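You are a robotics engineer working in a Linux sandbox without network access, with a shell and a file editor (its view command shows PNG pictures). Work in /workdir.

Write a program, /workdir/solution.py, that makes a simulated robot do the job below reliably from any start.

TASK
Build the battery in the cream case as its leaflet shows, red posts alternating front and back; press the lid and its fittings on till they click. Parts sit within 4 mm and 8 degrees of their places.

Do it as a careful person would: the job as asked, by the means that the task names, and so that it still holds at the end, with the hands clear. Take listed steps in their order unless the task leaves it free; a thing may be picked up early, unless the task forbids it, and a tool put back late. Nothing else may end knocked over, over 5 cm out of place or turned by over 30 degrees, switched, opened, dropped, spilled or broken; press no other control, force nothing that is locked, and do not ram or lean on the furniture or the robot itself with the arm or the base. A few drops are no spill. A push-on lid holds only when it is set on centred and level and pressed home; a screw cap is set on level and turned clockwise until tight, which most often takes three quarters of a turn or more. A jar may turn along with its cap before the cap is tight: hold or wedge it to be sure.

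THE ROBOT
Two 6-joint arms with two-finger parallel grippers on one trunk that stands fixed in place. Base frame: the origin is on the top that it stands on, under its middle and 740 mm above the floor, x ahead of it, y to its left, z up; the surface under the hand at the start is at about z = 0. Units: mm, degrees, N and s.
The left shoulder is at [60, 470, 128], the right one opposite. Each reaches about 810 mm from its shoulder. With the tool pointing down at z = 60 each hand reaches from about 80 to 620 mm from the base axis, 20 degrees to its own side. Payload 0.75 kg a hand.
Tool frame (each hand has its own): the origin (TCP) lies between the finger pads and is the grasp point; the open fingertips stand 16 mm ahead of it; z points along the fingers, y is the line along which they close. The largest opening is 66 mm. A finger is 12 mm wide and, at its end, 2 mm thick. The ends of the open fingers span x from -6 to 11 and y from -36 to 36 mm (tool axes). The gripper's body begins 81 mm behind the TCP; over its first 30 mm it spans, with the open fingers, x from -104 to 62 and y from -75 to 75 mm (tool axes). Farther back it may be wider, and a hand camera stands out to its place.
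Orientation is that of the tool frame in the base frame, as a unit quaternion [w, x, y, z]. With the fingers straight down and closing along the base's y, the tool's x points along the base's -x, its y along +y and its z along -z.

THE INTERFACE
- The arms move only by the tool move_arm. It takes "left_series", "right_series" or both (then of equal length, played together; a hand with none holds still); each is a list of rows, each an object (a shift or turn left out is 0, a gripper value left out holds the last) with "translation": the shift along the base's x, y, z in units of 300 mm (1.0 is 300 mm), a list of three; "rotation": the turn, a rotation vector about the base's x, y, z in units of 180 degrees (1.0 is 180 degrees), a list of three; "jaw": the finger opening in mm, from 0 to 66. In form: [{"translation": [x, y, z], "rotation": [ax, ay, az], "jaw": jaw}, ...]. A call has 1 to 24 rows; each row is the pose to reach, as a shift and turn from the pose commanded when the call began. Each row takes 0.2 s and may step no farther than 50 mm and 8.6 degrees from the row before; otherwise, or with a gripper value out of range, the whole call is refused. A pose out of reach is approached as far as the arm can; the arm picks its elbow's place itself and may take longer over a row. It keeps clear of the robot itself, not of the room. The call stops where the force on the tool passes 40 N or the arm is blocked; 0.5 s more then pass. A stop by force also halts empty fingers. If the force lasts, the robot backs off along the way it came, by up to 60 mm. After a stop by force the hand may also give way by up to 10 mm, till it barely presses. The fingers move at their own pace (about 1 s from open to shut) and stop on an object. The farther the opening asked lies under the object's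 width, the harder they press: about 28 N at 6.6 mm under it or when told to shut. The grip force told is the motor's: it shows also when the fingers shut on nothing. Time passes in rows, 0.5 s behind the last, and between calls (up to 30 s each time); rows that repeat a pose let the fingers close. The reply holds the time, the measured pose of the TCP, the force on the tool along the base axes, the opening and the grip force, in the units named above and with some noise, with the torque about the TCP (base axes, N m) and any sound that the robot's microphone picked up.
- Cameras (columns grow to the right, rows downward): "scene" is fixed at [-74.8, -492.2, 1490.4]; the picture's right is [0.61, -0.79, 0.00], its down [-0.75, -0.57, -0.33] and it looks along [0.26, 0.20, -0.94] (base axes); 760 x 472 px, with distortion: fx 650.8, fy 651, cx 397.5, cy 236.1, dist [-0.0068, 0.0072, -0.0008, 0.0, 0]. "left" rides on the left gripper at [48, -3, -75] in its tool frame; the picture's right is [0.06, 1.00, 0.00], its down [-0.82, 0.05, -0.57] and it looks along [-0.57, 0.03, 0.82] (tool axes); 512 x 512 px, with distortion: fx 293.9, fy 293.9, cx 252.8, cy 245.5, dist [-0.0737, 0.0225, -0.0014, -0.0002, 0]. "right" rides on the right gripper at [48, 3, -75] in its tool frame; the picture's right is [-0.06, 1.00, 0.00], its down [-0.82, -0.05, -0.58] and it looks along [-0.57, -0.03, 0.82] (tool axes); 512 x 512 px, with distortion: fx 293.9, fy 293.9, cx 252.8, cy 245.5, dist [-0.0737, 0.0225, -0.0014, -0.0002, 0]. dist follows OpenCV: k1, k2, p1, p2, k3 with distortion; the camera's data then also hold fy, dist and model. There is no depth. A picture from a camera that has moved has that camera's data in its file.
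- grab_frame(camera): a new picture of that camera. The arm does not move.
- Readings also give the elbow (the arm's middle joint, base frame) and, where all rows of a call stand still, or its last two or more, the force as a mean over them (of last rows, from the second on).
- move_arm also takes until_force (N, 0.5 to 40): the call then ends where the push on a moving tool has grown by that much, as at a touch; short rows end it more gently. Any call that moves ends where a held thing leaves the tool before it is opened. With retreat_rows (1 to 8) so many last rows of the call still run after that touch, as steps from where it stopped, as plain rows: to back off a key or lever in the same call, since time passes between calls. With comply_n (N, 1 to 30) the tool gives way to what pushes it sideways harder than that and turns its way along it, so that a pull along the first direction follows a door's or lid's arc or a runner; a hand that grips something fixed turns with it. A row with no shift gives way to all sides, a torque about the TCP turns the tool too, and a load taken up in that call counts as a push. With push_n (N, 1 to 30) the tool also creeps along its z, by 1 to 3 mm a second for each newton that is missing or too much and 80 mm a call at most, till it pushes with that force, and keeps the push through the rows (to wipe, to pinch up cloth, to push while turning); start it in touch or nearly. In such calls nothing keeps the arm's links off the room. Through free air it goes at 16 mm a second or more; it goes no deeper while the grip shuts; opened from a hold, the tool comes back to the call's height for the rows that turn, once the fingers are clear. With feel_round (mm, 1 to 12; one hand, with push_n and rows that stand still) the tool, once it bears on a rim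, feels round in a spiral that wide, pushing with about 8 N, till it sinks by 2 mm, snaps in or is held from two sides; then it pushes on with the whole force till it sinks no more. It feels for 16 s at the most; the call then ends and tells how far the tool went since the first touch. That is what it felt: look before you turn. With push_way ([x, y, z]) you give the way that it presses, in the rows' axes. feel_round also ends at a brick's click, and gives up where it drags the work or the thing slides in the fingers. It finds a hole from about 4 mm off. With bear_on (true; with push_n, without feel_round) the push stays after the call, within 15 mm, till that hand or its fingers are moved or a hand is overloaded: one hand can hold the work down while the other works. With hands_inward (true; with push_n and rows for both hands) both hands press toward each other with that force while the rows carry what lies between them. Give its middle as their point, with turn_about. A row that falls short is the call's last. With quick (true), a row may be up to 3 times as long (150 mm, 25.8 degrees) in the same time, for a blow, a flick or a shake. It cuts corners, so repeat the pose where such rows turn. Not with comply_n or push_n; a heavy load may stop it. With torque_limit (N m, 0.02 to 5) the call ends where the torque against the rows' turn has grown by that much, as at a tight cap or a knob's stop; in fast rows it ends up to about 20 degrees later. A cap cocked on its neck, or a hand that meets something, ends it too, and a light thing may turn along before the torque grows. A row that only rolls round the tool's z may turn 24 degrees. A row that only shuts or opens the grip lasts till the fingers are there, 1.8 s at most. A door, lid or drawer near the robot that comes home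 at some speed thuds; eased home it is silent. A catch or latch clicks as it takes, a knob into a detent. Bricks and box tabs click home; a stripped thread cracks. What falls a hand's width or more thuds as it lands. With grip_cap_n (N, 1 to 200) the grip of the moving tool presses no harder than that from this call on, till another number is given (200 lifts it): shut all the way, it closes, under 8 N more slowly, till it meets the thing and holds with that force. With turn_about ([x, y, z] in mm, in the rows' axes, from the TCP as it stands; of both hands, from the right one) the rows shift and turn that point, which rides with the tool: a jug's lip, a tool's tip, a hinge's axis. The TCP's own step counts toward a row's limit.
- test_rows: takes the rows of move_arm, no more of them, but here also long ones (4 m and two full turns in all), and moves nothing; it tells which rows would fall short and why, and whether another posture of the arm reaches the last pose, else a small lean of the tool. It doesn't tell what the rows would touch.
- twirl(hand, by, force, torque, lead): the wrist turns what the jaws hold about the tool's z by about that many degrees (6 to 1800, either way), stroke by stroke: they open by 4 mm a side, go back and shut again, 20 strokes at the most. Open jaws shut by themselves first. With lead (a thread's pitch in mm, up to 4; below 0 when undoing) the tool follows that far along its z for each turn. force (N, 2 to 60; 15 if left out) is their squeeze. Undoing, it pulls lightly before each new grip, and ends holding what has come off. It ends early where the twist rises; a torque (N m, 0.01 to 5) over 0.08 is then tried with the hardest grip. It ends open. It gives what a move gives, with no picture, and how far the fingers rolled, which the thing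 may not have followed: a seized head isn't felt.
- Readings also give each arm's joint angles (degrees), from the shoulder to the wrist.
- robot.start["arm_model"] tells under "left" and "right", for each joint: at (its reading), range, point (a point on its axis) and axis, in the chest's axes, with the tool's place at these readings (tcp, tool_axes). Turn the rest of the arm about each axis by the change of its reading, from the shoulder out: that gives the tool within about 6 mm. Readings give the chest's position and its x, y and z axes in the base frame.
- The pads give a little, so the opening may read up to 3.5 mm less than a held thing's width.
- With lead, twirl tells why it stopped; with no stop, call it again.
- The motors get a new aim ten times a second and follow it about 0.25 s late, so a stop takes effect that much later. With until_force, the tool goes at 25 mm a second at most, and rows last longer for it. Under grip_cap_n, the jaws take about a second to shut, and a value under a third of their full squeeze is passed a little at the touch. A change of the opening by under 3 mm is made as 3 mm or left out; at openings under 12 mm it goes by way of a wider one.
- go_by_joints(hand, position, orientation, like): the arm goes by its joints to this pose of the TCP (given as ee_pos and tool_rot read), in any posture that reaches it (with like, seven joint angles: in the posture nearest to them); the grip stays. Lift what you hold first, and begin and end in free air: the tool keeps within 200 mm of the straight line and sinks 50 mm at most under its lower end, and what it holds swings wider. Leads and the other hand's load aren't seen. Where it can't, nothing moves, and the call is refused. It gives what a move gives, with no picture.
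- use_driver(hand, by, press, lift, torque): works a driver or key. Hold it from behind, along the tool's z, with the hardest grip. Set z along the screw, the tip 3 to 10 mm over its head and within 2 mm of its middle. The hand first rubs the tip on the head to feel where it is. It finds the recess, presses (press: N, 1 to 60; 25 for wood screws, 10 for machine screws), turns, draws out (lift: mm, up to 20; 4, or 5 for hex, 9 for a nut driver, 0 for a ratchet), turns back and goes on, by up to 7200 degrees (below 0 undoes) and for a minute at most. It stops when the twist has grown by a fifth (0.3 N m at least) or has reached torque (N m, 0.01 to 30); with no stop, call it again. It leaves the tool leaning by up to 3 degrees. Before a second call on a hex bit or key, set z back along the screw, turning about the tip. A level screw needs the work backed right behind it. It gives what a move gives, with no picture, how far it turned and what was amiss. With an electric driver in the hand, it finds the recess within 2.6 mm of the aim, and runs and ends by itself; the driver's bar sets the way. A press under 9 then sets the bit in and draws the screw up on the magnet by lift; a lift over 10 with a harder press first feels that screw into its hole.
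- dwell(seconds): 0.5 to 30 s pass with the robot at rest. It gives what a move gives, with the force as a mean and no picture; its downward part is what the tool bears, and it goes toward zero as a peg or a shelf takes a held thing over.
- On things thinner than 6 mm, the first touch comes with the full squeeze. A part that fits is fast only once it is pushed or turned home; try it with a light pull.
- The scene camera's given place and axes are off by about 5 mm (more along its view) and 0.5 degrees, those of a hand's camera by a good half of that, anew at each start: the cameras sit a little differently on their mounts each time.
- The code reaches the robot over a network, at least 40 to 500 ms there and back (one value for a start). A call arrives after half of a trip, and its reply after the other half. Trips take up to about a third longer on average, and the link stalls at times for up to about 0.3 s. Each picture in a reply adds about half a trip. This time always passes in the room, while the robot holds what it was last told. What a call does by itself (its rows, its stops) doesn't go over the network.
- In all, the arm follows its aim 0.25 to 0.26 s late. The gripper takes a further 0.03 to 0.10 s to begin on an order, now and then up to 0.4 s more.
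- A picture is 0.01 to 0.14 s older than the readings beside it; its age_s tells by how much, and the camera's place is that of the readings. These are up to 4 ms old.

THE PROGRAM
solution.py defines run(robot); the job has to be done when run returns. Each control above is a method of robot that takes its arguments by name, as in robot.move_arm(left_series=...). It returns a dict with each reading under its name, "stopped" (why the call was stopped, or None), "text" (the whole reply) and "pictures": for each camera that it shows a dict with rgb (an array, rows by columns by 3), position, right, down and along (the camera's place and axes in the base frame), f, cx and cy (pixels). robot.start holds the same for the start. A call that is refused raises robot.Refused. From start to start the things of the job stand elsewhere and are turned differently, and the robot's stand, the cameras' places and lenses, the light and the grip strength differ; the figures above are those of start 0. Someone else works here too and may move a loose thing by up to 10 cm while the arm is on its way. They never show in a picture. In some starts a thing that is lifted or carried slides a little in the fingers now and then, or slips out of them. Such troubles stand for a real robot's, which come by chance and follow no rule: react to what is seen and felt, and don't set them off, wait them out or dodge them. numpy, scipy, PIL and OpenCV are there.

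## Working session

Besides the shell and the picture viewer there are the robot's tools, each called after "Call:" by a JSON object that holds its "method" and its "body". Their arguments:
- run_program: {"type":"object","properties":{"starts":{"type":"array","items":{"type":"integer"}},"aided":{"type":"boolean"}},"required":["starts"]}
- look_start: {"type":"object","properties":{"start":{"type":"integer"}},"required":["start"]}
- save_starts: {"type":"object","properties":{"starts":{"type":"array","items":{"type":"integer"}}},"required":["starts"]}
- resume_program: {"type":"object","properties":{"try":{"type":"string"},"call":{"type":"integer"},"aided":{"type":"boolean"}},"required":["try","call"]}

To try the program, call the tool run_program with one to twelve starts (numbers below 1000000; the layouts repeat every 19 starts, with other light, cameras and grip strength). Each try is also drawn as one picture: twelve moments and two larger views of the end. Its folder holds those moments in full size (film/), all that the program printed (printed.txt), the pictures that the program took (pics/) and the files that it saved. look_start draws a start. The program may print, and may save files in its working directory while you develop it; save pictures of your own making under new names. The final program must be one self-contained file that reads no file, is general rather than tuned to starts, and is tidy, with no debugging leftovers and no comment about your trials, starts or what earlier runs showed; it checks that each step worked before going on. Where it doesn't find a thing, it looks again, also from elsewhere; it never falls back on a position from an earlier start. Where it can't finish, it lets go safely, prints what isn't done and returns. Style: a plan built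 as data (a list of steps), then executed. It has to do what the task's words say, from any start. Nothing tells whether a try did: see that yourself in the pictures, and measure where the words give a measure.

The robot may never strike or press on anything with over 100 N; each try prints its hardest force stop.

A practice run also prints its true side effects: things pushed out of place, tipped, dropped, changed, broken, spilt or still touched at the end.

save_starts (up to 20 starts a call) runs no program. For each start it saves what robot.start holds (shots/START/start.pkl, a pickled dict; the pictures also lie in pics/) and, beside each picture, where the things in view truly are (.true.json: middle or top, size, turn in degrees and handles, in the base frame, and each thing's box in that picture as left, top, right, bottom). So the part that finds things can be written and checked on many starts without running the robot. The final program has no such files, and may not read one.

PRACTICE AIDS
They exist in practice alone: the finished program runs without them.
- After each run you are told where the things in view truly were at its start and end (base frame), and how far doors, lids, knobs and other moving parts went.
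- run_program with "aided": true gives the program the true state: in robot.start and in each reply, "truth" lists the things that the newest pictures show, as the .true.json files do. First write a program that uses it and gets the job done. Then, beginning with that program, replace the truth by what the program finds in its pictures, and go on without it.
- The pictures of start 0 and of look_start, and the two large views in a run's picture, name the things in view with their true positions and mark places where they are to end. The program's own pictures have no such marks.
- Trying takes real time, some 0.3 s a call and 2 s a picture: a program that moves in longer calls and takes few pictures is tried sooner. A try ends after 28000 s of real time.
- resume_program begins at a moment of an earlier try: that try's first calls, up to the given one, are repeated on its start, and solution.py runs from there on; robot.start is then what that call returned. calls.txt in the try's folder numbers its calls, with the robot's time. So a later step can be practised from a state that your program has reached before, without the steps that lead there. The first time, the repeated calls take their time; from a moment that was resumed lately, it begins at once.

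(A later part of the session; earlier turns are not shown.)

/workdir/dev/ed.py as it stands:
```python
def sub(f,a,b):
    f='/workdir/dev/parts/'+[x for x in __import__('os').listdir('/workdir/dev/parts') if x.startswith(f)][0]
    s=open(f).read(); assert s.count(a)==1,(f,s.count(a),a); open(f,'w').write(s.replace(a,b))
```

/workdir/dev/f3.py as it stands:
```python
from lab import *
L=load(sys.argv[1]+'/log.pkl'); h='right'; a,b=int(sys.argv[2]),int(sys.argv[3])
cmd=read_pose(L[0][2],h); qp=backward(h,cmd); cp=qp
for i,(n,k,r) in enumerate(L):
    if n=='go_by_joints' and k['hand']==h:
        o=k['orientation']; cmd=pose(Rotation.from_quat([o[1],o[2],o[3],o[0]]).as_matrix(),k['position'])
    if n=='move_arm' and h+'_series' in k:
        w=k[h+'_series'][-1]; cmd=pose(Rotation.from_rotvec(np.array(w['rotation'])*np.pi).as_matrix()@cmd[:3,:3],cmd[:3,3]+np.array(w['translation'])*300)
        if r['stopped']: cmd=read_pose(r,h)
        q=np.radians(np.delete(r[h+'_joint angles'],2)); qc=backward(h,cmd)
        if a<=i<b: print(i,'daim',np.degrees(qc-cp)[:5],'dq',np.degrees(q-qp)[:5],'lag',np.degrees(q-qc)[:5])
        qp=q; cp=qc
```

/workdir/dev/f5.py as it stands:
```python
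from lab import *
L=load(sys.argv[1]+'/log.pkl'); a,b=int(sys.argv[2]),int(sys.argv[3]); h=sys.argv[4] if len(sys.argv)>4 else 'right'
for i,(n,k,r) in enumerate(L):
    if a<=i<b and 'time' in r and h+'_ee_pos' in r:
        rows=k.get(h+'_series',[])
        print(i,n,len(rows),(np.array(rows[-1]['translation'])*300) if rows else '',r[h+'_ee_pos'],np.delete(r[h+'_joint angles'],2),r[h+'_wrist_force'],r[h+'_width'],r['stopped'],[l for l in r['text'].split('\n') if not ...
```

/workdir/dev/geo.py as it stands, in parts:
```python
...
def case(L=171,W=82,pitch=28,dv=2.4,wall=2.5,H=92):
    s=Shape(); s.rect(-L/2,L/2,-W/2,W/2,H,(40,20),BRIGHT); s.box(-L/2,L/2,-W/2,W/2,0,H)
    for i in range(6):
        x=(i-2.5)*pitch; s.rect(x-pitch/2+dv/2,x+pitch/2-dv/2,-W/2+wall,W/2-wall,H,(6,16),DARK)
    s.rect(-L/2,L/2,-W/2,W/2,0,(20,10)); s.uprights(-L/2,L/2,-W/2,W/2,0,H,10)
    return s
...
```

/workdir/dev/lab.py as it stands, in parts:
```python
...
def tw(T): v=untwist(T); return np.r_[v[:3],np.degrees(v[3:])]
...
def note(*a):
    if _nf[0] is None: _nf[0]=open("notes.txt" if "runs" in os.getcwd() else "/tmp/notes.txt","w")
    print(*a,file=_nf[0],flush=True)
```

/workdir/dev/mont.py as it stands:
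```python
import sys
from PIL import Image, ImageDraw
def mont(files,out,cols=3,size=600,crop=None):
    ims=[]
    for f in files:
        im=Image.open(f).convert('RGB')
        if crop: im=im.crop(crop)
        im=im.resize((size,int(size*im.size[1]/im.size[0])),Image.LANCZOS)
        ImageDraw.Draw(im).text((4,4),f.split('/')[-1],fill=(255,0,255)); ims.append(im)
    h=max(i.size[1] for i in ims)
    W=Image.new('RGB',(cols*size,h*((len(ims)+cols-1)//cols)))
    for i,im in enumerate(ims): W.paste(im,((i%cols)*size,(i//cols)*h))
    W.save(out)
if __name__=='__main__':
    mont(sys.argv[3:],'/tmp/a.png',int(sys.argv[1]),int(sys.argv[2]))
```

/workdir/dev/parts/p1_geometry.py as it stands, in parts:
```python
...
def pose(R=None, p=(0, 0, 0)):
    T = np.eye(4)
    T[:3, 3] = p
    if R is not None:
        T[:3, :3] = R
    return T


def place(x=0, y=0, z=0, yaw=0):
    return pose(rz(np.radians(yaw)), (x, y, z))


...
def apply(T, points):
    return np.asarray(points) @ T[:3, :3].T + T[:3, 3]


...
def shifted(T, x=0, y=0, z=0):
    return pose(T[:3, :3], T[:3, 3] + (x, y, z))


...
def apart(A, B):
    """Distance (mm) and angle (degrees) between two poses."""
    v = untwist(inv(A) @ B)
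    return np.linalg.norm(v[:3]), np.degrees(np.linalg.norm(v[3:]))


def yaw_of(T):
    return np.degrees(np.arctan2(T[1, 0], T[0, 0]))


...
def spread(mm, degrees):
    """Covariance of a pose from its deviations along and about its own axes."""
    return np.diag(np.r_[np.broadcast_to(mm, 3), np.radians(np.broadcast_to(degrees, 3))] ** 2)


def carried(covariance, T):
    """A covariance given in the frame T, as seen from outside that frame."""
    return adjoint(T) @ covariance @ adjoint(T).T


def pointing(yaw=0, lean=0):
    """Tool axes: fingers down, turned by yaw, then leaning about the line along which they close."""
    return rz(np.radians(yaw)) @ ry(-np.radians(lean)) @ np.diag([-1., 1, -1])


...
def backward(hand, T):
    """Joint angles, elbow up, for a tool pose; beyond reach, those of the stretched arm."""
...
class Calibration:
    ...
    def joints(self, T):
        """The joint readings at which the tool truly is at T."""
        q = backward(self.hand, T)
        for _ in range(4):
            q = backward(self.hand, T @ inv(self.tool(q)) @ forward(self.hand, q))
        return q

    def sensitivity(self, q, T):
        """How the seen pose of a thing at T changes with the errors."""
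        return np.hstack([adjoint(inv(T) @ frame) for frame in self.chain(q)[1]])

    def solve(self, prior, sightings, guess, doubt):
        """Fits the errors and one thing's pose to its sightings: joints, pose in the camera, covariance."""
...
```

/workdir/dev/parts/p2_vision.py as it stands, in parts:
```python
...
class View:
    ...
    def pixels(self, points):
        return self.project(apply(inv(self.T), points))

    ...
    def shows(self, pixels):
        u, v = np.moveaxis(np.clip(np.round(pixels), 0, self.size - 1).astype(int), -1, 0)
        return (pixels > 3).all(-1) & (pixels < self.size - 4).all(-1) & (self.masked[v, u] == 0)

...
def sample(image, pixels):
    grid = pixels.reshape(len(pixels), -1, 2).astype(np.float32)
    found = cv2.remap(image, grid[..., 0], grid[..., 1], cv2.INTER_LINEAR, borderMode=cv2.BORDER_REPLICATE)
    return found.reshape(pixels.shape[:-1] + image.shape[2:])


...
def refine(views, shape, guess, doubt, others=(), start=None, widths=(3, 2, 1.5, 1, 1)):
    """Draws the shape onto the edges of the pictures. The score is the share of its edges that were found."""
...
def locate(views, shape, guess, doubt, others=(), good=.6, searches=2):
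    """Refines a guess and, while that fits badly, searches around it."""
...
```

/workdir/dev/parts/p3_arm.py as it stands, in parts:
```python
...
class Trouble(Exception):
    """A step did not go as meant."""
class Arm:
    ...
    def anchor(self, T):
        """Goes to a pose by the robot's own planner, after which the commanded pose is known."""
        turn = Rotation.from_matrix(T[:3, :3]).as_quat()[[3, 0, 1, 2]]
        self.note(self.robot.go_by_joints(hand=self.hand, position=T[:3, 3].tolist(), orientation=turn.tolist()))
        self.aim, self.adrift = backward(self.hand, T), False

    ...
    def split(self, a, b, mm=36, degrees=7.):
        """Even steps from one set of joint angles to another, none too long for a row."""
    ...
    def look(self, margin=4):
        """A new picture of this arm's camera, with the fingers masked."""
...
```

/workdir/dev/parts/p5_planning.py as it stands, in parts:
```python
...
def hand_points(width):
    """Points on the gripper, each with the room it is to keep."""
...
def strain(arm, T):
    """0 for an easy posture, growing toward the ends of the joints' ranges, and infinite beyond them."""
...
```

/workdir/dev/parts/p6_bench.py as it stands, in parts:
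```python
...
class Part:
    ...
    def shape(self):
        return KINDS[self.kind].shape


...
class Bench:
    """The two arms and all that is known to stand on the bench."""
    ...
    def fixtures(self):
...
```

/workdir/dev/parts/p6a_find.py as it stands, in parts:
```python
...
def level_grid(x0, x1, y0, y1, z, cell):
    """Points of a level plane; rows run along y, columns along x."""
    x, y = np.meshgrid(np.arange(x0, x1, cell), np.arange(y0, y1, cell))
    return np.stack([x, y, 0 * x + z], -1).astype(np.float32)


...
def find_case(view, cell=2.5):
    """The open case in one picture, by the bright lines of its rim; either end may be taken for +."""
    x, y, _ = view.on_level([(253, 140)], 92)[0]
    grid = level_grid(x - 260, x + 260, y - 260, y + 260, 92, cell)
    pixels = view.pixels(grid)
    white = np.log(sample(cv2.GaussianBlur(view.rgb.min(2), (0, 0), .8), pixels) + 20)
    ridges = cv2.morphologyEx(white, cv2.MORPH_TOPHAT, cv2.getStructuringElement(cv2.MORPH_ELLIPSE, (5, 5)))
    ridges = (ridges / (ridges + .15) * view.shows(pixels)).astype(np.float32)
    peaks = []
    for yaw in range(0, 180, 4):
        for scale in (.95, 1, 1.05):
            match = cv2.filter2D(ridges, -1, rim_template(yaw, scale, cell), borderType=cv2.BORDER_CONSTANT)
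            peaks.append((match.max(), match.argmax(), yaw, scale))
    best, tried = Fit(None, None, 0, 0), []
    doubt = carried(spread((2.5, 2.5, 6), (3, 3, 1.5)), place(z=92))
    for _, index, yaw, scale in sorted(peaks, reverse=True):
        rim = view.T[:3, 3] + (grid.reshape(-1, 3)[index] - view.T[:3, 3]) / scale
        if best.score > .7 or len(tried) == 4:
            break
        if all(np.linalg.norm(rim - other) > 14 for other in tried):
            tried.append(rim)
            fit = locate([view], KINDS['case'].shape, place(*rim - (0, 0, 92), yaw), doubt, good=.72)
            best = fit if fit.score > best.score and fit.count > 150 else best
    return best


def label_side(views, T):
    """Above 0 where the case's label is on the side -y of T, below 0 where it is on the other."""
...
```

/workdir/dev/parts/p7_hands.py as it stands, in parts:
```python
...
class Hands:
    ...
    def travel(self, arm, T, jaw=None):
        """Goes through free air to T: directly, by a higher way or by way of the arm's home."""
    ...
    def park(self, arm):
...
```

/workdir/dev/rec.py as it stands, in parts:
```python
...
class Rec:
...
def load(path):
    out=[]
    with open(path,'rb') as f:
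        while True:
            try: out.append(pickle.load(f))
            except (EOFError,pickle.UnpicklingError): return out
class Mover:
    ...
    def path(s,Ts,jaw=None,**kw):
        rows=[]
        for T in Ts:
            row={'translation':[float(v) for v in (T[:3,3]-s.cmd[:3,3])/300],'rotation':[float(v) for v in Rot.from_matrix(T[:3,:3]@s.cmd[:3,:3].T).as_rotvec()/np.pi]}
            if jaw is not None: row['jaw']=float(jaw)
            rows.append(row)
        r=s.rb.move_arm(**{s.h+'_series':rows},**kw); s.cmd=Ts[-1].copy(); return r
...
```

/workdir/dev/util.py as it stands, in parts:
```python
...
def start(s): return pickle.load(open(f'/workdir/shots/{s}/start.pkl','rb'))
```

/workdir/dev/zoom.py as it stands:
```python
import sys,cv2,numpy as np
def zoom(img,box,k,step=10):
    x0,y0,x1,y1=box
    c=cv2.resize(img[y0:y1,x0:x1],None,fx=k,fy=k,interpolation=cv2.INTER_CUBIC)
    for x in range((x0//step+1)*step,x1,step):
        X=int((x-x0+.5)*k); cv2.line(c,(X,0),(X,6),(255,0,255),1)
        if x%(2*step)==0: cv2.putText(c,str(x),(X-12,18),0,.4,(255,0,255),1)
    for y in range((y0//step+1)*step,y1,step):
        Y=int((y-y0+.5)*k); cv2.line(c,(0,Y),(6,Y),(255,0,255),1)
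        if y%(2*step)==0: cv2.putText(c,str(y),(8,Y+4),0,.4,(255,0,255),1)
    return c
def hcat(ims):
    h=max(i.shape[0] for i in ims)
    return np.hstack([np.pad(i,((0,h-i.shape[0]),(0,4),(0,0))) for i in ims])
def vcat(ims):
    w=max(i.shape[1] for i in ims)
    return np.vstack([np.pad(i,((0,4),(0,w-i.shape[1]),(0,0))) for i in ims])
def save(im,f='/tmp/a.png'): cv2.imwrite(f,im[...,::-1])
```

```bash
cd /workdir/dev && df -h /workdir | tail -1 && python - <<'E'
from ed import sub
sub('p6a',"""            best = fit if fit.score > best.score and fit.count > 150 else best
    return best
""","""            for fit in [fit] + [refine([view], KINDS['case'].shape, fit.T @ place(x), doubt) for x in (-28, 28)]:
                best = fit if fit.score > best.score and fit.count > 150 else best
    return best
""")
E
cat > parts/p8_scout.py <<'E'


# ---------------------------------------------------------------- looking round

SIGHT = np.array([-np.sin(.19), 0, np.cos(.19)])  # in the tool's frame, the middle of the view past the fingers
LOOK_HEIGHT = 185


class Scout(Hands):
    """Finds the case, calibrates the arms on it and finds the loose parts."""

    def viewpoint(self, arm, point, distance, R):
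        """The tool's pose, with the axes R, from which its camera has a point in the clear; None where it is unsafe."""
        T = pose(R, point - R @ (distance * SIGHT + arm.model.eye[:3, 3]))
        if strain(arm, T) < 1.2 and apply(T, OPEN_HAND[:, :3])[:, 2].min() > LOOK_HEIGHT - 16:
            if room(OPEN_HAND, T, self.bench.fixtures()).min() > 19:
                return T
        return None

    def look_from(self, arm, T):
        self.travel(arm, T, 66)
        return arm.look()

    def survey_poses(self, arm):
        """Poses that show an arm's half of the bench, in rows that fan out from its shoulder."""
        poses = []
        for i, azimuth in enumerate((2, 22, 42, 62, 82, 97) if arm.hand == 'right' else (-30, -52, -74, -96)):
            for radius, lean in ((215, -22), (290, -5), (380, 3), (450, 16))[::(-1) ** i]:
                x, y, _ = SHOULDER[arm.hand] + rz(np.radians(azimuth)) @ (radius, 0, 0)
                T = pose(pointing(azimuth, lean), (x, y, 225))
                if strain(arm, T) < 2 and room(OPEN_HAND, T, self.bench.fixtures()).min() > 19:
                    poses.append(T)
        return poses

    def seek_case(self):
        """Looks over the middle of the bench, then everywhere, till a picture shows the case."""
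        arm = self.bench.right
        for T in [pose(pointing(55, -4), (235, -215, 290))] + sorted(self.survey_poses(arm), key=lambda T: abs(T[1, 3] + 200) + abs(T[0, 3] - 230)):
            fit = find_case(self.look_from(arm, T))
            if fit.score > .68:
                return place(*apply(fit.T, (0, 0, 92))[:2], 0, yaw_of(fit.T))
        raise Trouble('the case is not to be seen')

    def telling_poses(self, arm, T, point, distances, count):
        """The poses from which a thing at T tells most about an arm's errors, in a short round."""
        options = []
        for yaw, lean, roll, distance in itertools.product(range(-165, 180, 30), (-18, 0, 20, 40, 55), (-22, 0, 22), distances):
            tool = self.viewpoint(arm, apply(T, point), distance, pointing(yaw, lean) @ rx(np.radians(roll)))
            if tool is not None:
                J = np.c_[arm.model.sensitivity(arm.model.joints(tool), T), -np.eye(6)[:, [0, 1, 5]]]
                options.append((tool, J, spread(.3 * (distance / 200) ** 2, .15 * distance / 200)))
        covariance, chosen = np.diag(np.r_[np.zeros(42), 25, 25, .01]), []
        covariance[:42, :42] = arm.model.covariance
        while options and len(chosen) < count:
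            tool, J, noise = options.pop(int(np.argmax([np.linalg.slogdet(J @ covariance @ J.T + noise)[1] - np.linalg.slogdet(noise)[1]
                                                        for _, J, noise in options])))
            covariance = covariance - covariance @ J.T @ np.linalg.solve(J @ covariance @ J.T + noise, J @ covariance)
            chosen.append(tool)
        tour, q = [], arm.q
        while chosen:
            tour.append(chosen.pop(int(np.argmin([abs(arm.model.joints(tool) - q).max() for tool in chosen]))))
            q = arm.model.joints(tour[-1])
        return tour

    def calibrate(self, arm, part, doubt, point, distances, count):
        """Fits an arm's errors to many views of one part, and gives those views."""
        prior, guess, sightings, views = (arm.model.errors, arm.model.covariance), part.T, [], []
        for T in self.telling_poses(arm, part.T, point, distances, count):
            view = self.look_from(arm, T)
            views.append(view)
            fit = locate([view], part.shape, part.T, carried(spread(3, 1.2), pose(p=point)), good=.7, searches=1)
            if part.kind == 'case' and fit.score < .8:
                fit = max(fit, find_case(view), key=lambda fit: fit.score)
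                if fit.T[:3, 0] @ part.T[:3, 0] < 0:
                    fit.T = fit.T @ place(yaw=180)
            if fit.score > .6:
                fit = refine([view], part.shape, fit.T, carried(spread(20, 10), pose(p=point)), widths=(1, 1))
                seen = inv(view.T) @ fit.T
                sightings.append((view.q, seen, .3 * fit.covariance + carried(spread(.2, .05), inv(seen))))
                part.T, misfits = arm.model.solve(prior, sightings, guess, doubt)
                note('  sighting', round(fit.score, 2), misfits.round(0))
        if len(sightings) < count / 2:
            raise Trouble('the %s arm did not get to see the %s well' % (arm.hand, part.kind))
        for view in views:
            view.T = arm.model.tool(view.q) @ arm.model.eye
        return views
E
python - <<'E'
from ed import sub
sub('p1',"import cv2\n","import itertools\n\nimport cv2\n")
sub('p5','''def room(points''','''OPEN_HAND = hand_points(66)


def room(points''')
E
cat > ../solution.py <<'E'
import sys; sys.path.insert(0,'/workdir/dev')
from lab import *
def run(robot):
    rb=Rec(robot); B=Bench(rb); S=Scout(B)
    for a in (B.left,B.right): a.anchor(HOME[a.hand])
    B.case=Part('case',S.seek_case()); B.parts.append(B.case); note('case',tw(B.case.T)); t=time.process_time()
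    V=S.calibrate(B.right,B.case,spread((30,30,.01),(.01,.01,15)),(0,0,92),(190,250),12); note('right',tw(B.case.T),B.right.reply['time'],time.process_time()-t)
    VR=[S.look_from(B.right,T) for T in S.survey_poses(B.right)]; note(len(VR),B.right.reply['time'])
    VL=S.calibrate(B.left,B.case,spread(.05,.02),(0,0,92),(250,320,400,480),10); note('left',tw(B.case.T),B.left.reply['time'],np.sqrt(np.diag(B.left.model.covariance))[36:39])
    VL+=[S.look_from(B.left,T) for T in S.survey_poses(B.left)]; note(len(VL),B.left.reply['time'],label_side(V+VR+VL,B.case.T))
    for v in V+VR+VL: v.rgb=v.rgb.astype(np.uint8)
    S.park(B.left); pickle.dump((B,V,VR,VL),open('survey.pkl','wb')); note('calls',rb.n)
E
```

```text
/dev/vda        252G  2.5G   79G   4% /
```

Call:
{"method": "run_program", "body": {"starts": [11,15], "aided": true}}

```text
start 11: the program crashed; ended at 28 s after 19 calls; force stops 0; side effects: none; picture: runs/016_start11/film.png
truly, at the start (base frame, mm): empty battery case middle [295.0, -135.0, 46.0], turned 112.0 degrees; plate pack middle [192.0, -53.0, 52.0], turned 4.0 degrees; plate pack middle [214.0, 287.0, 19.0], turned 81.0 degrees; plate pack middle [91.0, 47.0, 56.0], turned 108.0 degrees; plate pack middle [457.0, 24.0, 52.0], turned 107.0 degrees; plate pack middle [229.0, 128.0, 60.0], turned 91.0 degrees; plate pack middle [436.0, 141.0, 52.0], turned 41.0 degrees; cell link middle [416.0, -429.0, 5.0], turned -104.0 degrees; cell link middle [361.0, -363.0, 5.0], turned 179.0 degrees; cell link middle [284.0, -413.0, 5.0], turned 127.0 degrees; cell link middle [230.0, -406.0, 5.0], turned -91.0 degrees; cell link middle [532.0, -311.0, 5.0], turned 18.0 degrees; terminal pillar middle [346.0, -313.0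, 20.0], turned -180.0 degrees; terminal pillar middle [141.0, -273.0, 20.0], turned -116.0 degrees; blue battery lid middle [440.0, -106.0, 20.0], turned -89.0 degrees; yellow vent strip middle [231.0, -321.0, 10.0], turned -42.0 degrees
truly, at the end (base frame, mm): empty battery case middle [295.0, -135.0, 46.0], turned 112.0 degrees; plate pack middle [192.0, -53.0, 52.0], turned 4.0 degrees; plate pack middle [214.0, 287.0, 19.0], turned 81.0 degrees; plate pack middle [91.0, 47.0, 56.0], turned 108.0 degrees; plate pack middle [457.0, 24.0, 52.0], turned 107.0 degrees; plate pack middle [229.0, 128.0, 60.0], turned 91.0 degrees; plate pack middle [436.0, 141.0, 52.0], turned 41.0 degrees; cell link middle [416.0, -429.0, 5.0], turned -104.0 degrees; cell link middle [284.0, -413.0, 5.0], turned 127.0 degrees; cell link middle [230.0, -406.0, 5.0], turned -91.0 degrees; cell link middle [532.0, -311.0, 5.0], turned 18.0 degrees; terminal pillar middle [141.0, -273.0, 20.0], turned -116.0 degrees; blue battery lid middle [440.0, -106.0, 20.0], turned -89.0 degrees; yellow vent strip middle [231.0, -321.0, 10.0], turned -42.0 degrees; yellow vent strip middle [148.0, -175.0, 10.0], turned -176.0 degrees; green charge eye middle [469.0, -258.0, 10.0], turned -70.0 degrees
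Traceback (most recent call last):
  File "solution.py", line 7, in run
    V=S.calibrate(B.right,B.case,spread((30,30,.01),(.01,.01,15)),(0,0,92),(190,250),12); note('right',tw(B.case.T),B.right.reply['time'],time.process_time()-t)
  File "/workdir/dev/parts/p8_scout.py", line 69, in calibrate
    view = self.look_from(arm, T)
  File "/workdir/dev/parts/p8_scout.py", line 21, in look_from
    self.travel(arm, T, 66)
    ~~~~~~~~~~~^^^^^^^^^^^^
  File "/workdir/dev/parts/p7_hands.py", line 57, in travel
    raise Trouble('no free way for the %s arm' % arm.hand)
lab.Trouble: no free way for the right arm

start 15: the program ran to its end; ended at 159 s after 115 calls; force stops 0; side effects: none; picture: runs/016_start15/film.png
truly, at the start (base frame, mm): empty battery case middle [289.0, -246.0, 46.0], turned -90.0 degrees; plate pack middle [265.0, 84.0, 60.0], turned -90.0 degrees; plate pack middle [477.0, -39.0, 52.0], turned -21.0 degrees; plate pack middle [557.0, 89.0, 52.0], turned 112.0 degrees; plate pack middle [129.0, -51.0, 52.0], turned -140.0 degrees; plate pack middle [371.0, 22.0, 60.0], turned -90.0 degrees; plate pack middle [304.0, 192.0, 29.0], turned -130.0 degrees; cell link middle [383.0, -472.0, 5.0], turned -91.0 degrees; cell link middle [195.0, -298.0, 5.0], turned 20.0 degrees; cell link middle [218.0, -416.0, 5.0], turned 75.0 degrees; cell link middle [164.0, -191.0, 5.0], turned 154.0 degrees; cell link middle [153.0, -602.0, 5.0], turned -150.0 degrees; terminal pillar middle [320.0, -101.0, 20.0], turned 21.0 degrees; terminal pillar middle [63.0, -313.0, 20.0], turned -134.0 degrees; blue battery lid middle [465.0, -263.0, 20.0], turned -89.0 degrees; yellow vent strip middle [471.0, -602.0, 10.0], turned 61.0 degrees
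truly, at the end (base frame, mm): empty battery case middle [289.0, -246.0, 46.0], turned -90.0 degrees; plate pack middle [265.0, 84.0, 60.0], turned -90.0 degrees; plate pack middle [477.0, -39.0, 52.0], turned -21.0 degrees; plate pack middle [557.0, 89.0, 52.0], turned 112.0 degrees; plate pack middle [129.0, -51.0, 52.0], turned -140.0 degrees; plate pack middle [371.0, 22.0, 60.0], turned -90.0 degrees; plate pack middle [304.0, 192.0, 29.0], turned -130.0 degrees; cell link middle [383.0, -472.0, 5.0], turned -91.0 degrees; cell link middle [195.0, -298.0, 5.0], turned 20.0 degrees; cell link middle [218.0, -416.0, 5.0], turned 75.0 degrees; cell link middle [164.0, -191.0, 5.0], turned 154.0 degrees; cell link middle [153.0, -602.0, 5.0], turned -150.0 degrees; terminal pillar middle [320.0, -101.0, 20.0], turned 21.0 degrees; terminal pillar middle [63.0, -313.0, 20.0], turned -134.0 degrees; blue battery lid middle [465.0, -263.0, 20.0], turned -89.0 degrees; yellow vent strip middle [471.0, -602.0, 10.0], turned 61.0 degrees
```

```bash
cd /workdir && cat runs/016_start1*/notes.txt | cut -c1-130
```

```text
case [ 294.29 -142.36    0.      0.      0.    111.64]
  sighting 0.89 [0.]
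  sighting 0.89 [0. 0.]
  sighting 0.89 [0. 0. 0.]
  sighting 0.9 [0. 1. 0. 0.]
  sighting 0.8 [1. 0. 1. 0. 0.]
  sighting 0.79 [1. 1. 1. 0. 1. 1.]
  sighting 0.83 [0. 1. 2. 1. 1. 3. 4.]
case [ 283.6  -247.41    0.      0.      0.     86.71]
  sighting 0.89 [0.]
  sighting 0.87 [0. 0.]
  sighting 0.88 [0. 0. 0.]
  sighting 0.91 [0. 0. 0. 0.]
  sighting 0.86 [0. 1. 1. 1. 0.]
  sighting 0.88 [1. 0. 2. 2. 1. 3.]
  sighting 0.83 [1. 0. 2. 1. 1. 3. 0.]
  sighting 0.83 [2. 1. 3. 1. 3. 2. 1. 5.]
  sighting 0.8 [3. 1. 4. 1. 3. 2. 1. 5. 1.]
  sighting 0.87 [ 2.  1.  5.  1.  4.  1.  1.  6.  2. 13.]
  sighting 0.9 [ 2.  1.  5.  2.  5.  1.  0.  6.  3. 10.  2.]
  sighting 0.91 [ 2.  1.  5.  2.  6.  1.  0.  5.  3. 10.  2.  2.]
right [ 286.38 -247.76   -0.      0.     -0.     89.38] 45.1 1.481781935
19 87.1
  sighting 0.75 [0.]
  sighting 0.75 [1. 0.]
  sighting 0.79 [1. 2. 3.]
  sighting 0.71 [2. 3. 4. 5.]
  sighting 0.72 [ 2.  7.  8.  5. 11.]
  sighting 0.84 [ 4.  4.  4.  4. 47.  1.]
  sighting 0.85 [ 6.  3.  5.  4. 49.  1.  3.]
  sighting 0.84 [ 7.  3.  6.  4. 50.  1.  3.  0.]
  sighting 0.88 [ 7.  2.  8.  4. 47.  1.  7.  3.  4.]
left [ 286.38 -247.76   -0.     -0.      0.     89.38] 122.0 [0.43 0.66 0.71]
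23 154.4 -0.21991918152868742
calls 115
```

```bash
cd /workdir/dev && python f5.py ../runs/016_start11 15 21 | cut -c1-420; python f3.py ../runs/016_start11 15 21
```

```text
15 move_arm 5 [-63.14 -35.29   1.83] [332.2, -276.1, 192.6] [   6.5   -2.3  116.6   54.5   83.9 -114.7] [8.1, 1.1, -0.2] 66.0 None []
17 move_arm 5 [-73.8    0.38  -3.52] [260.7, -277.4, 194.3] [ 11.5 -33.5 143.6  60.7  58.7 -93. ] [5.5, 0.5, 1.5] 66.0 None []
19 move_arm 16 [-61.89  32.03  -2.56] [226.0, -281.6, 156.7] [ 22.3 -36.1 145.3  43.2  54.7 -66.8] [0.8, 1.1, -1.6] 66.0 stopped in row 5 (right hand): the arm was blocked (upper arm on something outside); the commanded pose is now the measured one ['the right upper arm leant on something, up to 33 N', 'hardest press of base, trunk or arm so far: 32 N', 'stops so far: 1', 'stopped in row 5 (right hand): the arm was b
15 daim [ -7.94 -26.91  37.28   8.32 -22.87] dq [ -7.8 -25.7  35.8   8.6 -22.1] lag [ 0.15  1.25 -0.25 -0.55  0.28]
17 daim [  5.9  -31.02  27.35   6.22 -26.02] dq [  5.  -31.2  27.    6.2 -25.2] lag [-0.75  1.06 -0.6  -0.57  1.1 ]
19 daim [ 10.05  -1.51   1.07 -18.12  -3.01] dq [ 10.8  -2.6   1.7 -17.5  -4. ] lag [ 0.01 -0.02  0.03  0.05  0.11]
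```

```bash
cd /workdir && python -c "
from PIL import Image
im=Image.open('runs/016_start11/film.png'); a=im.crop((0,600,760,1000)); b=Image.open('shots/11/pics/000_scene.png') if __import__('os').path.exists('shots/11/pics/000_scene.png') else None
W=Image.new('RGB',(1520,472)); W.paste(a,(0,0)); W.paste(b,(760,0)); W.save('/tmp/a.png')"; ls shots/11/pics; python dev/f5.py runs/016_start11 19 20 | cut -c400-900; python -c "
import pickle
r=pickle.load(open('shots/11/start.pkl','rb')); print(r['pictures']['scene']['position'], r['arm_model']['right'])"
```

```text
000_left.json
000_left.png
000_left.true.json
000_right.json
000_right.png
000_right.true.json
000_scene.json
000_scene.png
000_scene.true.json
 hand): the arm was blocked (upper arm on something outside); the commanded pose is now the measured one']
[ 74.7 891.9 469.1] {'at': [-2.83, -17.1, 0.0, 96.28, -0.15, 101.66, -2.86], 'range': [[-175.0, 175.0], [-104.0, 70.0], [0.0, 0.0], [2.0, 178.0], [-175.0, 175.0], [-105.0, 126.0], [-175.0, 175.0]], 'point': [[60.0, -470.0, -48.0], [60.0, -470.0, 0.0], [60.0, -470.0, 0.0], [28.7, -468.5, 304.3], [224.9, -478.2, 341.8], [323.0, -483.0, 360.6], [321.5, -483.2, 255.9]], 'axis': [[0.0, 0.0, 1.0], [0.0494, 0.9988, 0.0], [0.0, 0.0, 0.0], [0.0494, 0.9988, 0.0], [0.981, -0.0485, 0.1878], [0.0499, 0.9988, -0.0026], [-0.0146, -0.0019, -0.9999]], 'slides': [False, False, False, False, False, False, False], 'tcp': [320.2, -483.4, 160.9], 'tool_axes': [[-0.9999, 0.0008, 0.0138], [0.0008, 1.0, -0.0019], [-0.0138, -0.0019, -0.9999]]}
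```

View /tmp/a.png

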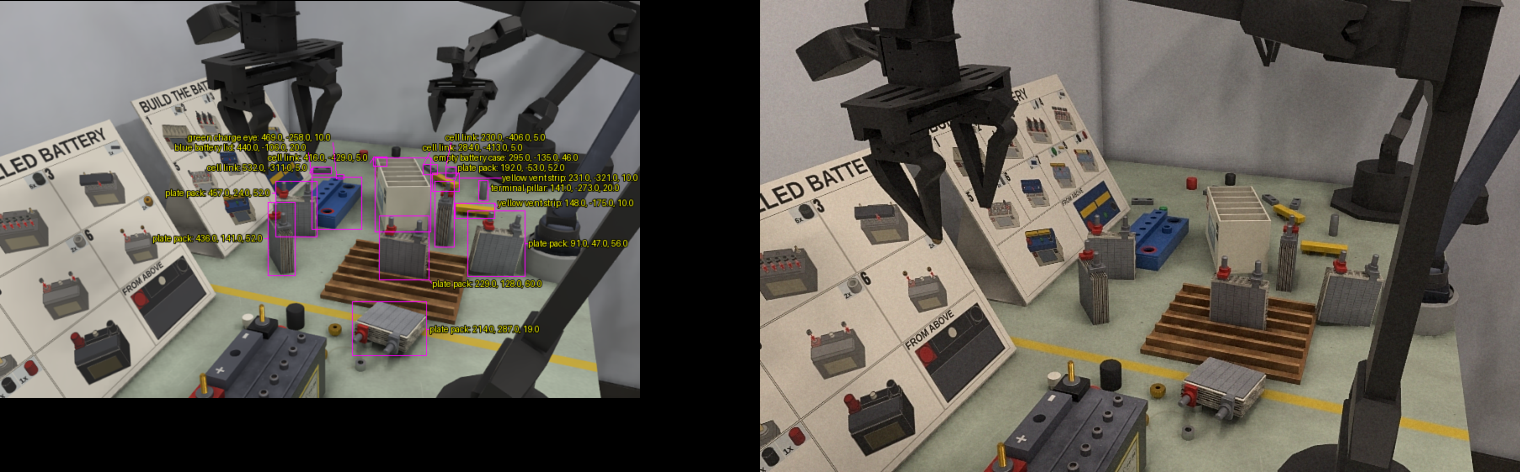

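```bash
cd /workdir && python -c "
import pickle,json
for s in range(19):
    r=pickle.load(open('shots/%d/start.pkl'%s,'rb')); print(s,r['pictures']['scene']['position'],end='; ')
names={}
import glob
for f in glob.glob('shots/*/pics/*.true.json'):
    d=json.load(open(f)); d=d if isinstance(d,list) else d.get('things',d)
    for t in d: names.setdefault(t['name'],[]).append((f.split('/')[1],t.get('centre',t.get('top'))))
for k,v in names.items(): print(k,len(v),v[0])
"
```

```text
0 [ -74.8 -492.2 1490.4]; 1 [-517.3  636.7  543.8]; 2 [-569.6  921.9  643.9]; 3 [  28.6  253.8 1082. ]; 4 [-135.4 1262.1  526.6]; 5 [-153.2   84.2 1117.3]; 6 [-110.1   75.4 1120.4]; 7 [  18.3  227.  1113.4]; 8 [  53.8  174.2 1144.4]; 9 [-366.4  627.1  567.1]; 10 [  34.1   46.9 1130.6]; 11 [ 74.7 891.9 469.1]; 12 [-284.   743.2  538.2]; 13 [-367.3  638.8  530.3]; 14 [-155.8  -96.9 1078.9]; 15 [ -47.4 -362.8 1205. ]; 16 [-712.   961.1  576.6]; 17 [  37.4   11.2 1178.4]; 18 [-225.8  -93.7 1135.8]; empty battery case 57 ('3', [274.0, -94.0, 46.0])
plate pack 342 ('3', [432.0, 68.0, 52.0])
cell link 282 ('3', [64.0, -68.0, 5.0])
terminal pillar 114 ('3', [357.0, -501.0, 20.0])
blue battery lid 57 ('3', [433.0, -110.0, 20.0])
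yellow vent strip 60 ('3', [464.0, -412.0, 10.0])
```

```bash
cd /workdir && python dev/mont.py 3 560 shots/{0,1,2,3,4,5,6,7,8}/pics/000_scene.png
```

```text
(no output)
```

View /tmp/a.png

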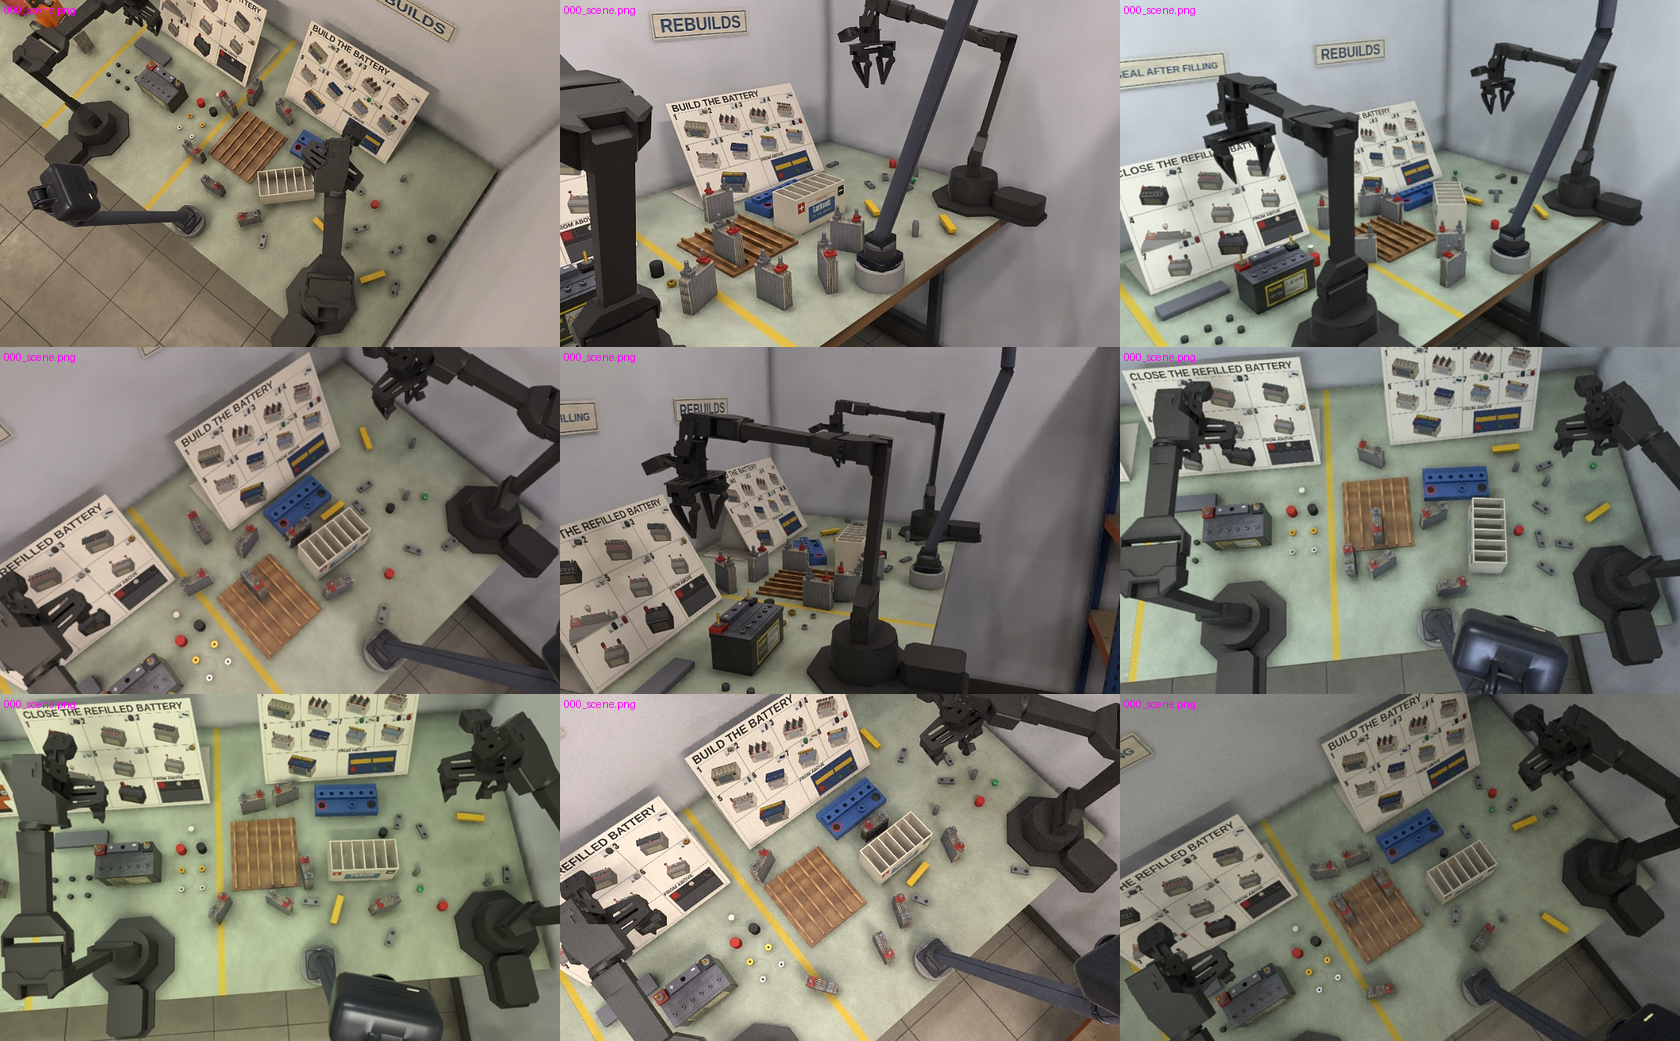

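```bash
cd /workdir/dev
python - <<'E'
from ed import sub
sub('p3',"""        self.load = 0.
""","""        self.load = 0.
        self.wall = -565
""")
sub('p3',"""    def anchor(self, T):""","""    def elbow_room(self, q):
        \"\"\"How far the upper arm's corner, which swings out behind the shoulder, keeps from the wall at the right.\"\"\"
        return SHOULDER[self.hand][1] + 300 * np.sin(q[1]) * np.sin(q[0]) - 45 - self.wall

    def anchor(self, T):""")
sub('p5',"""    if spare.min() < 0 or apart(arm.model.tool(q), T)[0] > 1:""","""    if spare.min() < 0 or arm.elbow_room(q) < 5 or apart(arm.model.tool(q), T)[0] > 1:""")
sub('p5','''    outward = (T[:3, 3] - SHOULDER[arm.hand]) * (1, 1, 0)
    radius = np.linalg.norm(outward)
    for back in range(0, 200, 15):
        up = shifted(T, *(outward / radius * (max(210 - radius, 0) - back) + (0, 0, max(height - T[2, 3], 0))))
        if arm.model.joints(up)[2] > np.radians(52):
            break
    return up''','''    outward = (T[:3, 3] - SHOULDER[arm.hand]) * (1, 1, 0)
    radius = np.linalg.norm(outward)
    out = max(210 - radius, 0)
    for _ in range(14):
        up = shifted(T, *(outward / radius * out + (0, 0, max(height - T[2, 3], 0))))
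        q = arm.model.joints(up)
        if q[2] > np.radians(52) and arm.elbow_room(q) > 8:
            break
        out += 15 if q[2] > np.radians(90) else -15
    return up''')
sub('p6_',"""        self.wall = -590
""","")
sub('p6_',"self.wall - 100, self.wall, 0","self.right.wall - 100, self.right.wall, 0")
sub('p7',"""    def is_free(self, arm, path, points, obstacles):
        return all(room(points, arm.model.tool(q), obstacles).min() > 0 for q in path)
""","""    def least_room(self, arm, path, points, obstacles):
        return min(min(room(points, arm.model.tool(q), obstacles).min(), arm.elbow_room(q)) for q in path)

    def is_free(self, arm, path, points, obstacles):
        return self.least_room(arm, path, points, obstacles) > 0
""")
sub('p7',"least = min(room(points, arm.model.tool(q), obstacles).min() for q in path)","least = self.least_room(arm, path, points, obstacles)")
sub('p7',"if least > min(5, room(points, T, obstacles).min() - 1):","if least > min(5, self.least_room(arm, [arm.q, goal], points, obstacles) - 1):")
sub('p7',"'right': pose(pointing(20), (300, -380, 280))","'right': pose(pointing(15), (330, -400, 270))")
E
sed -i "s/S.park(B.left); pickle.dump((B,V,VR,VL),open('survey.pkl','wb'))/S.park(B.left); rb.grab_frame(camera='scene'); pickle.dump((B,V,VR,VL),open('survey.pkl','wb'))/" ../solution.py
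cat > h3.py <<'E'
from lab import *
def mosaic(views,z,cell=2,box=(0,620,-720,400)):
    g=level_grid(*box,z,cell); best=np.full(g.shape[:2],1e9,np.float32); out=np.zeros(g.shape,np.float32); n=np.zeros(g.shape[:2])
    for v in views:
        p=v.pixels(g); ok=v.shows(p)&(apply(inv(v.T),g)[...,2]>50); d=np.linalg.norm((g-v.T[:3,3])*[2,2,1],axis=-1); n+=ok&(d<600); ok&=d<best
        out[ok]=sample(v.rgb.astype(np.float32),p)[ok]; best[ok]=d[ok]
    return out,n
def top(im): return np.ascontiguousarray(np.rot90(im,1)[:,::-1])
if __name__=='__main__':
    B,V,VR,VL=pickle.load(open(sys.argv[1]+'/survey.pkl','rb')); m,n=mosaic(V+VR+VL,0,1.5)
    save(vcat([top(m.astype(np.uint8)),top(cv2.applyColorMap((n*20).clip(0,255).astype(np.uint8),cv2.COLORMAP_JET)[...,::-1])]))
E
python h3.py ../runs/016_start15
```

```text
(no output)
```

View /tmp/a.png

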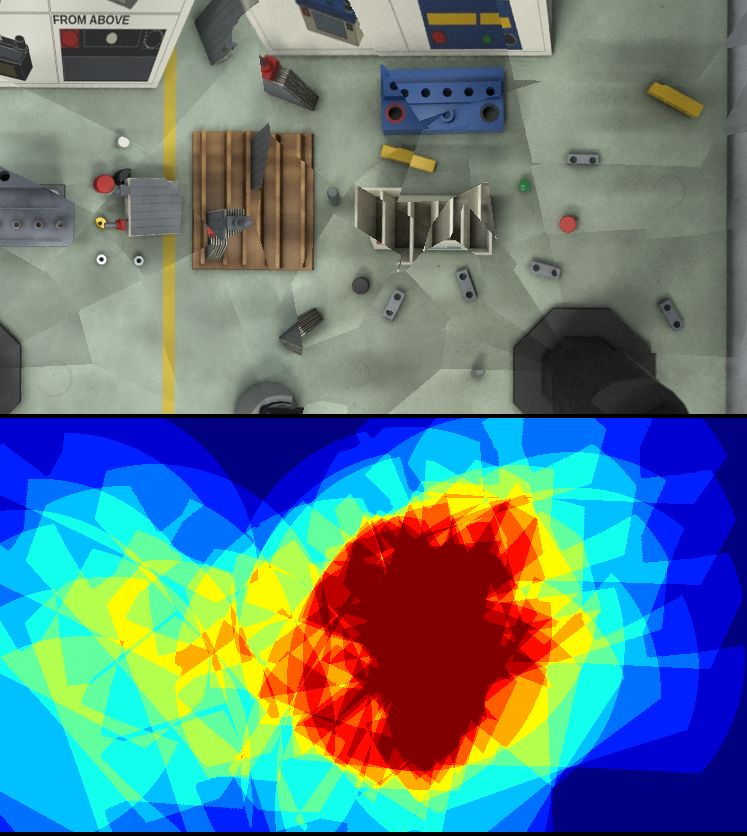

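```bash
cd /workdir/dev && python - <<'E'
from ed import sub
sub('p8',"((215, -22), (290, -5), (380, 3), (450, 16))","((215, -24), (290, -6), (375, 2), (450, 14), (520, 28))")
E
```

```text
(no output)
```

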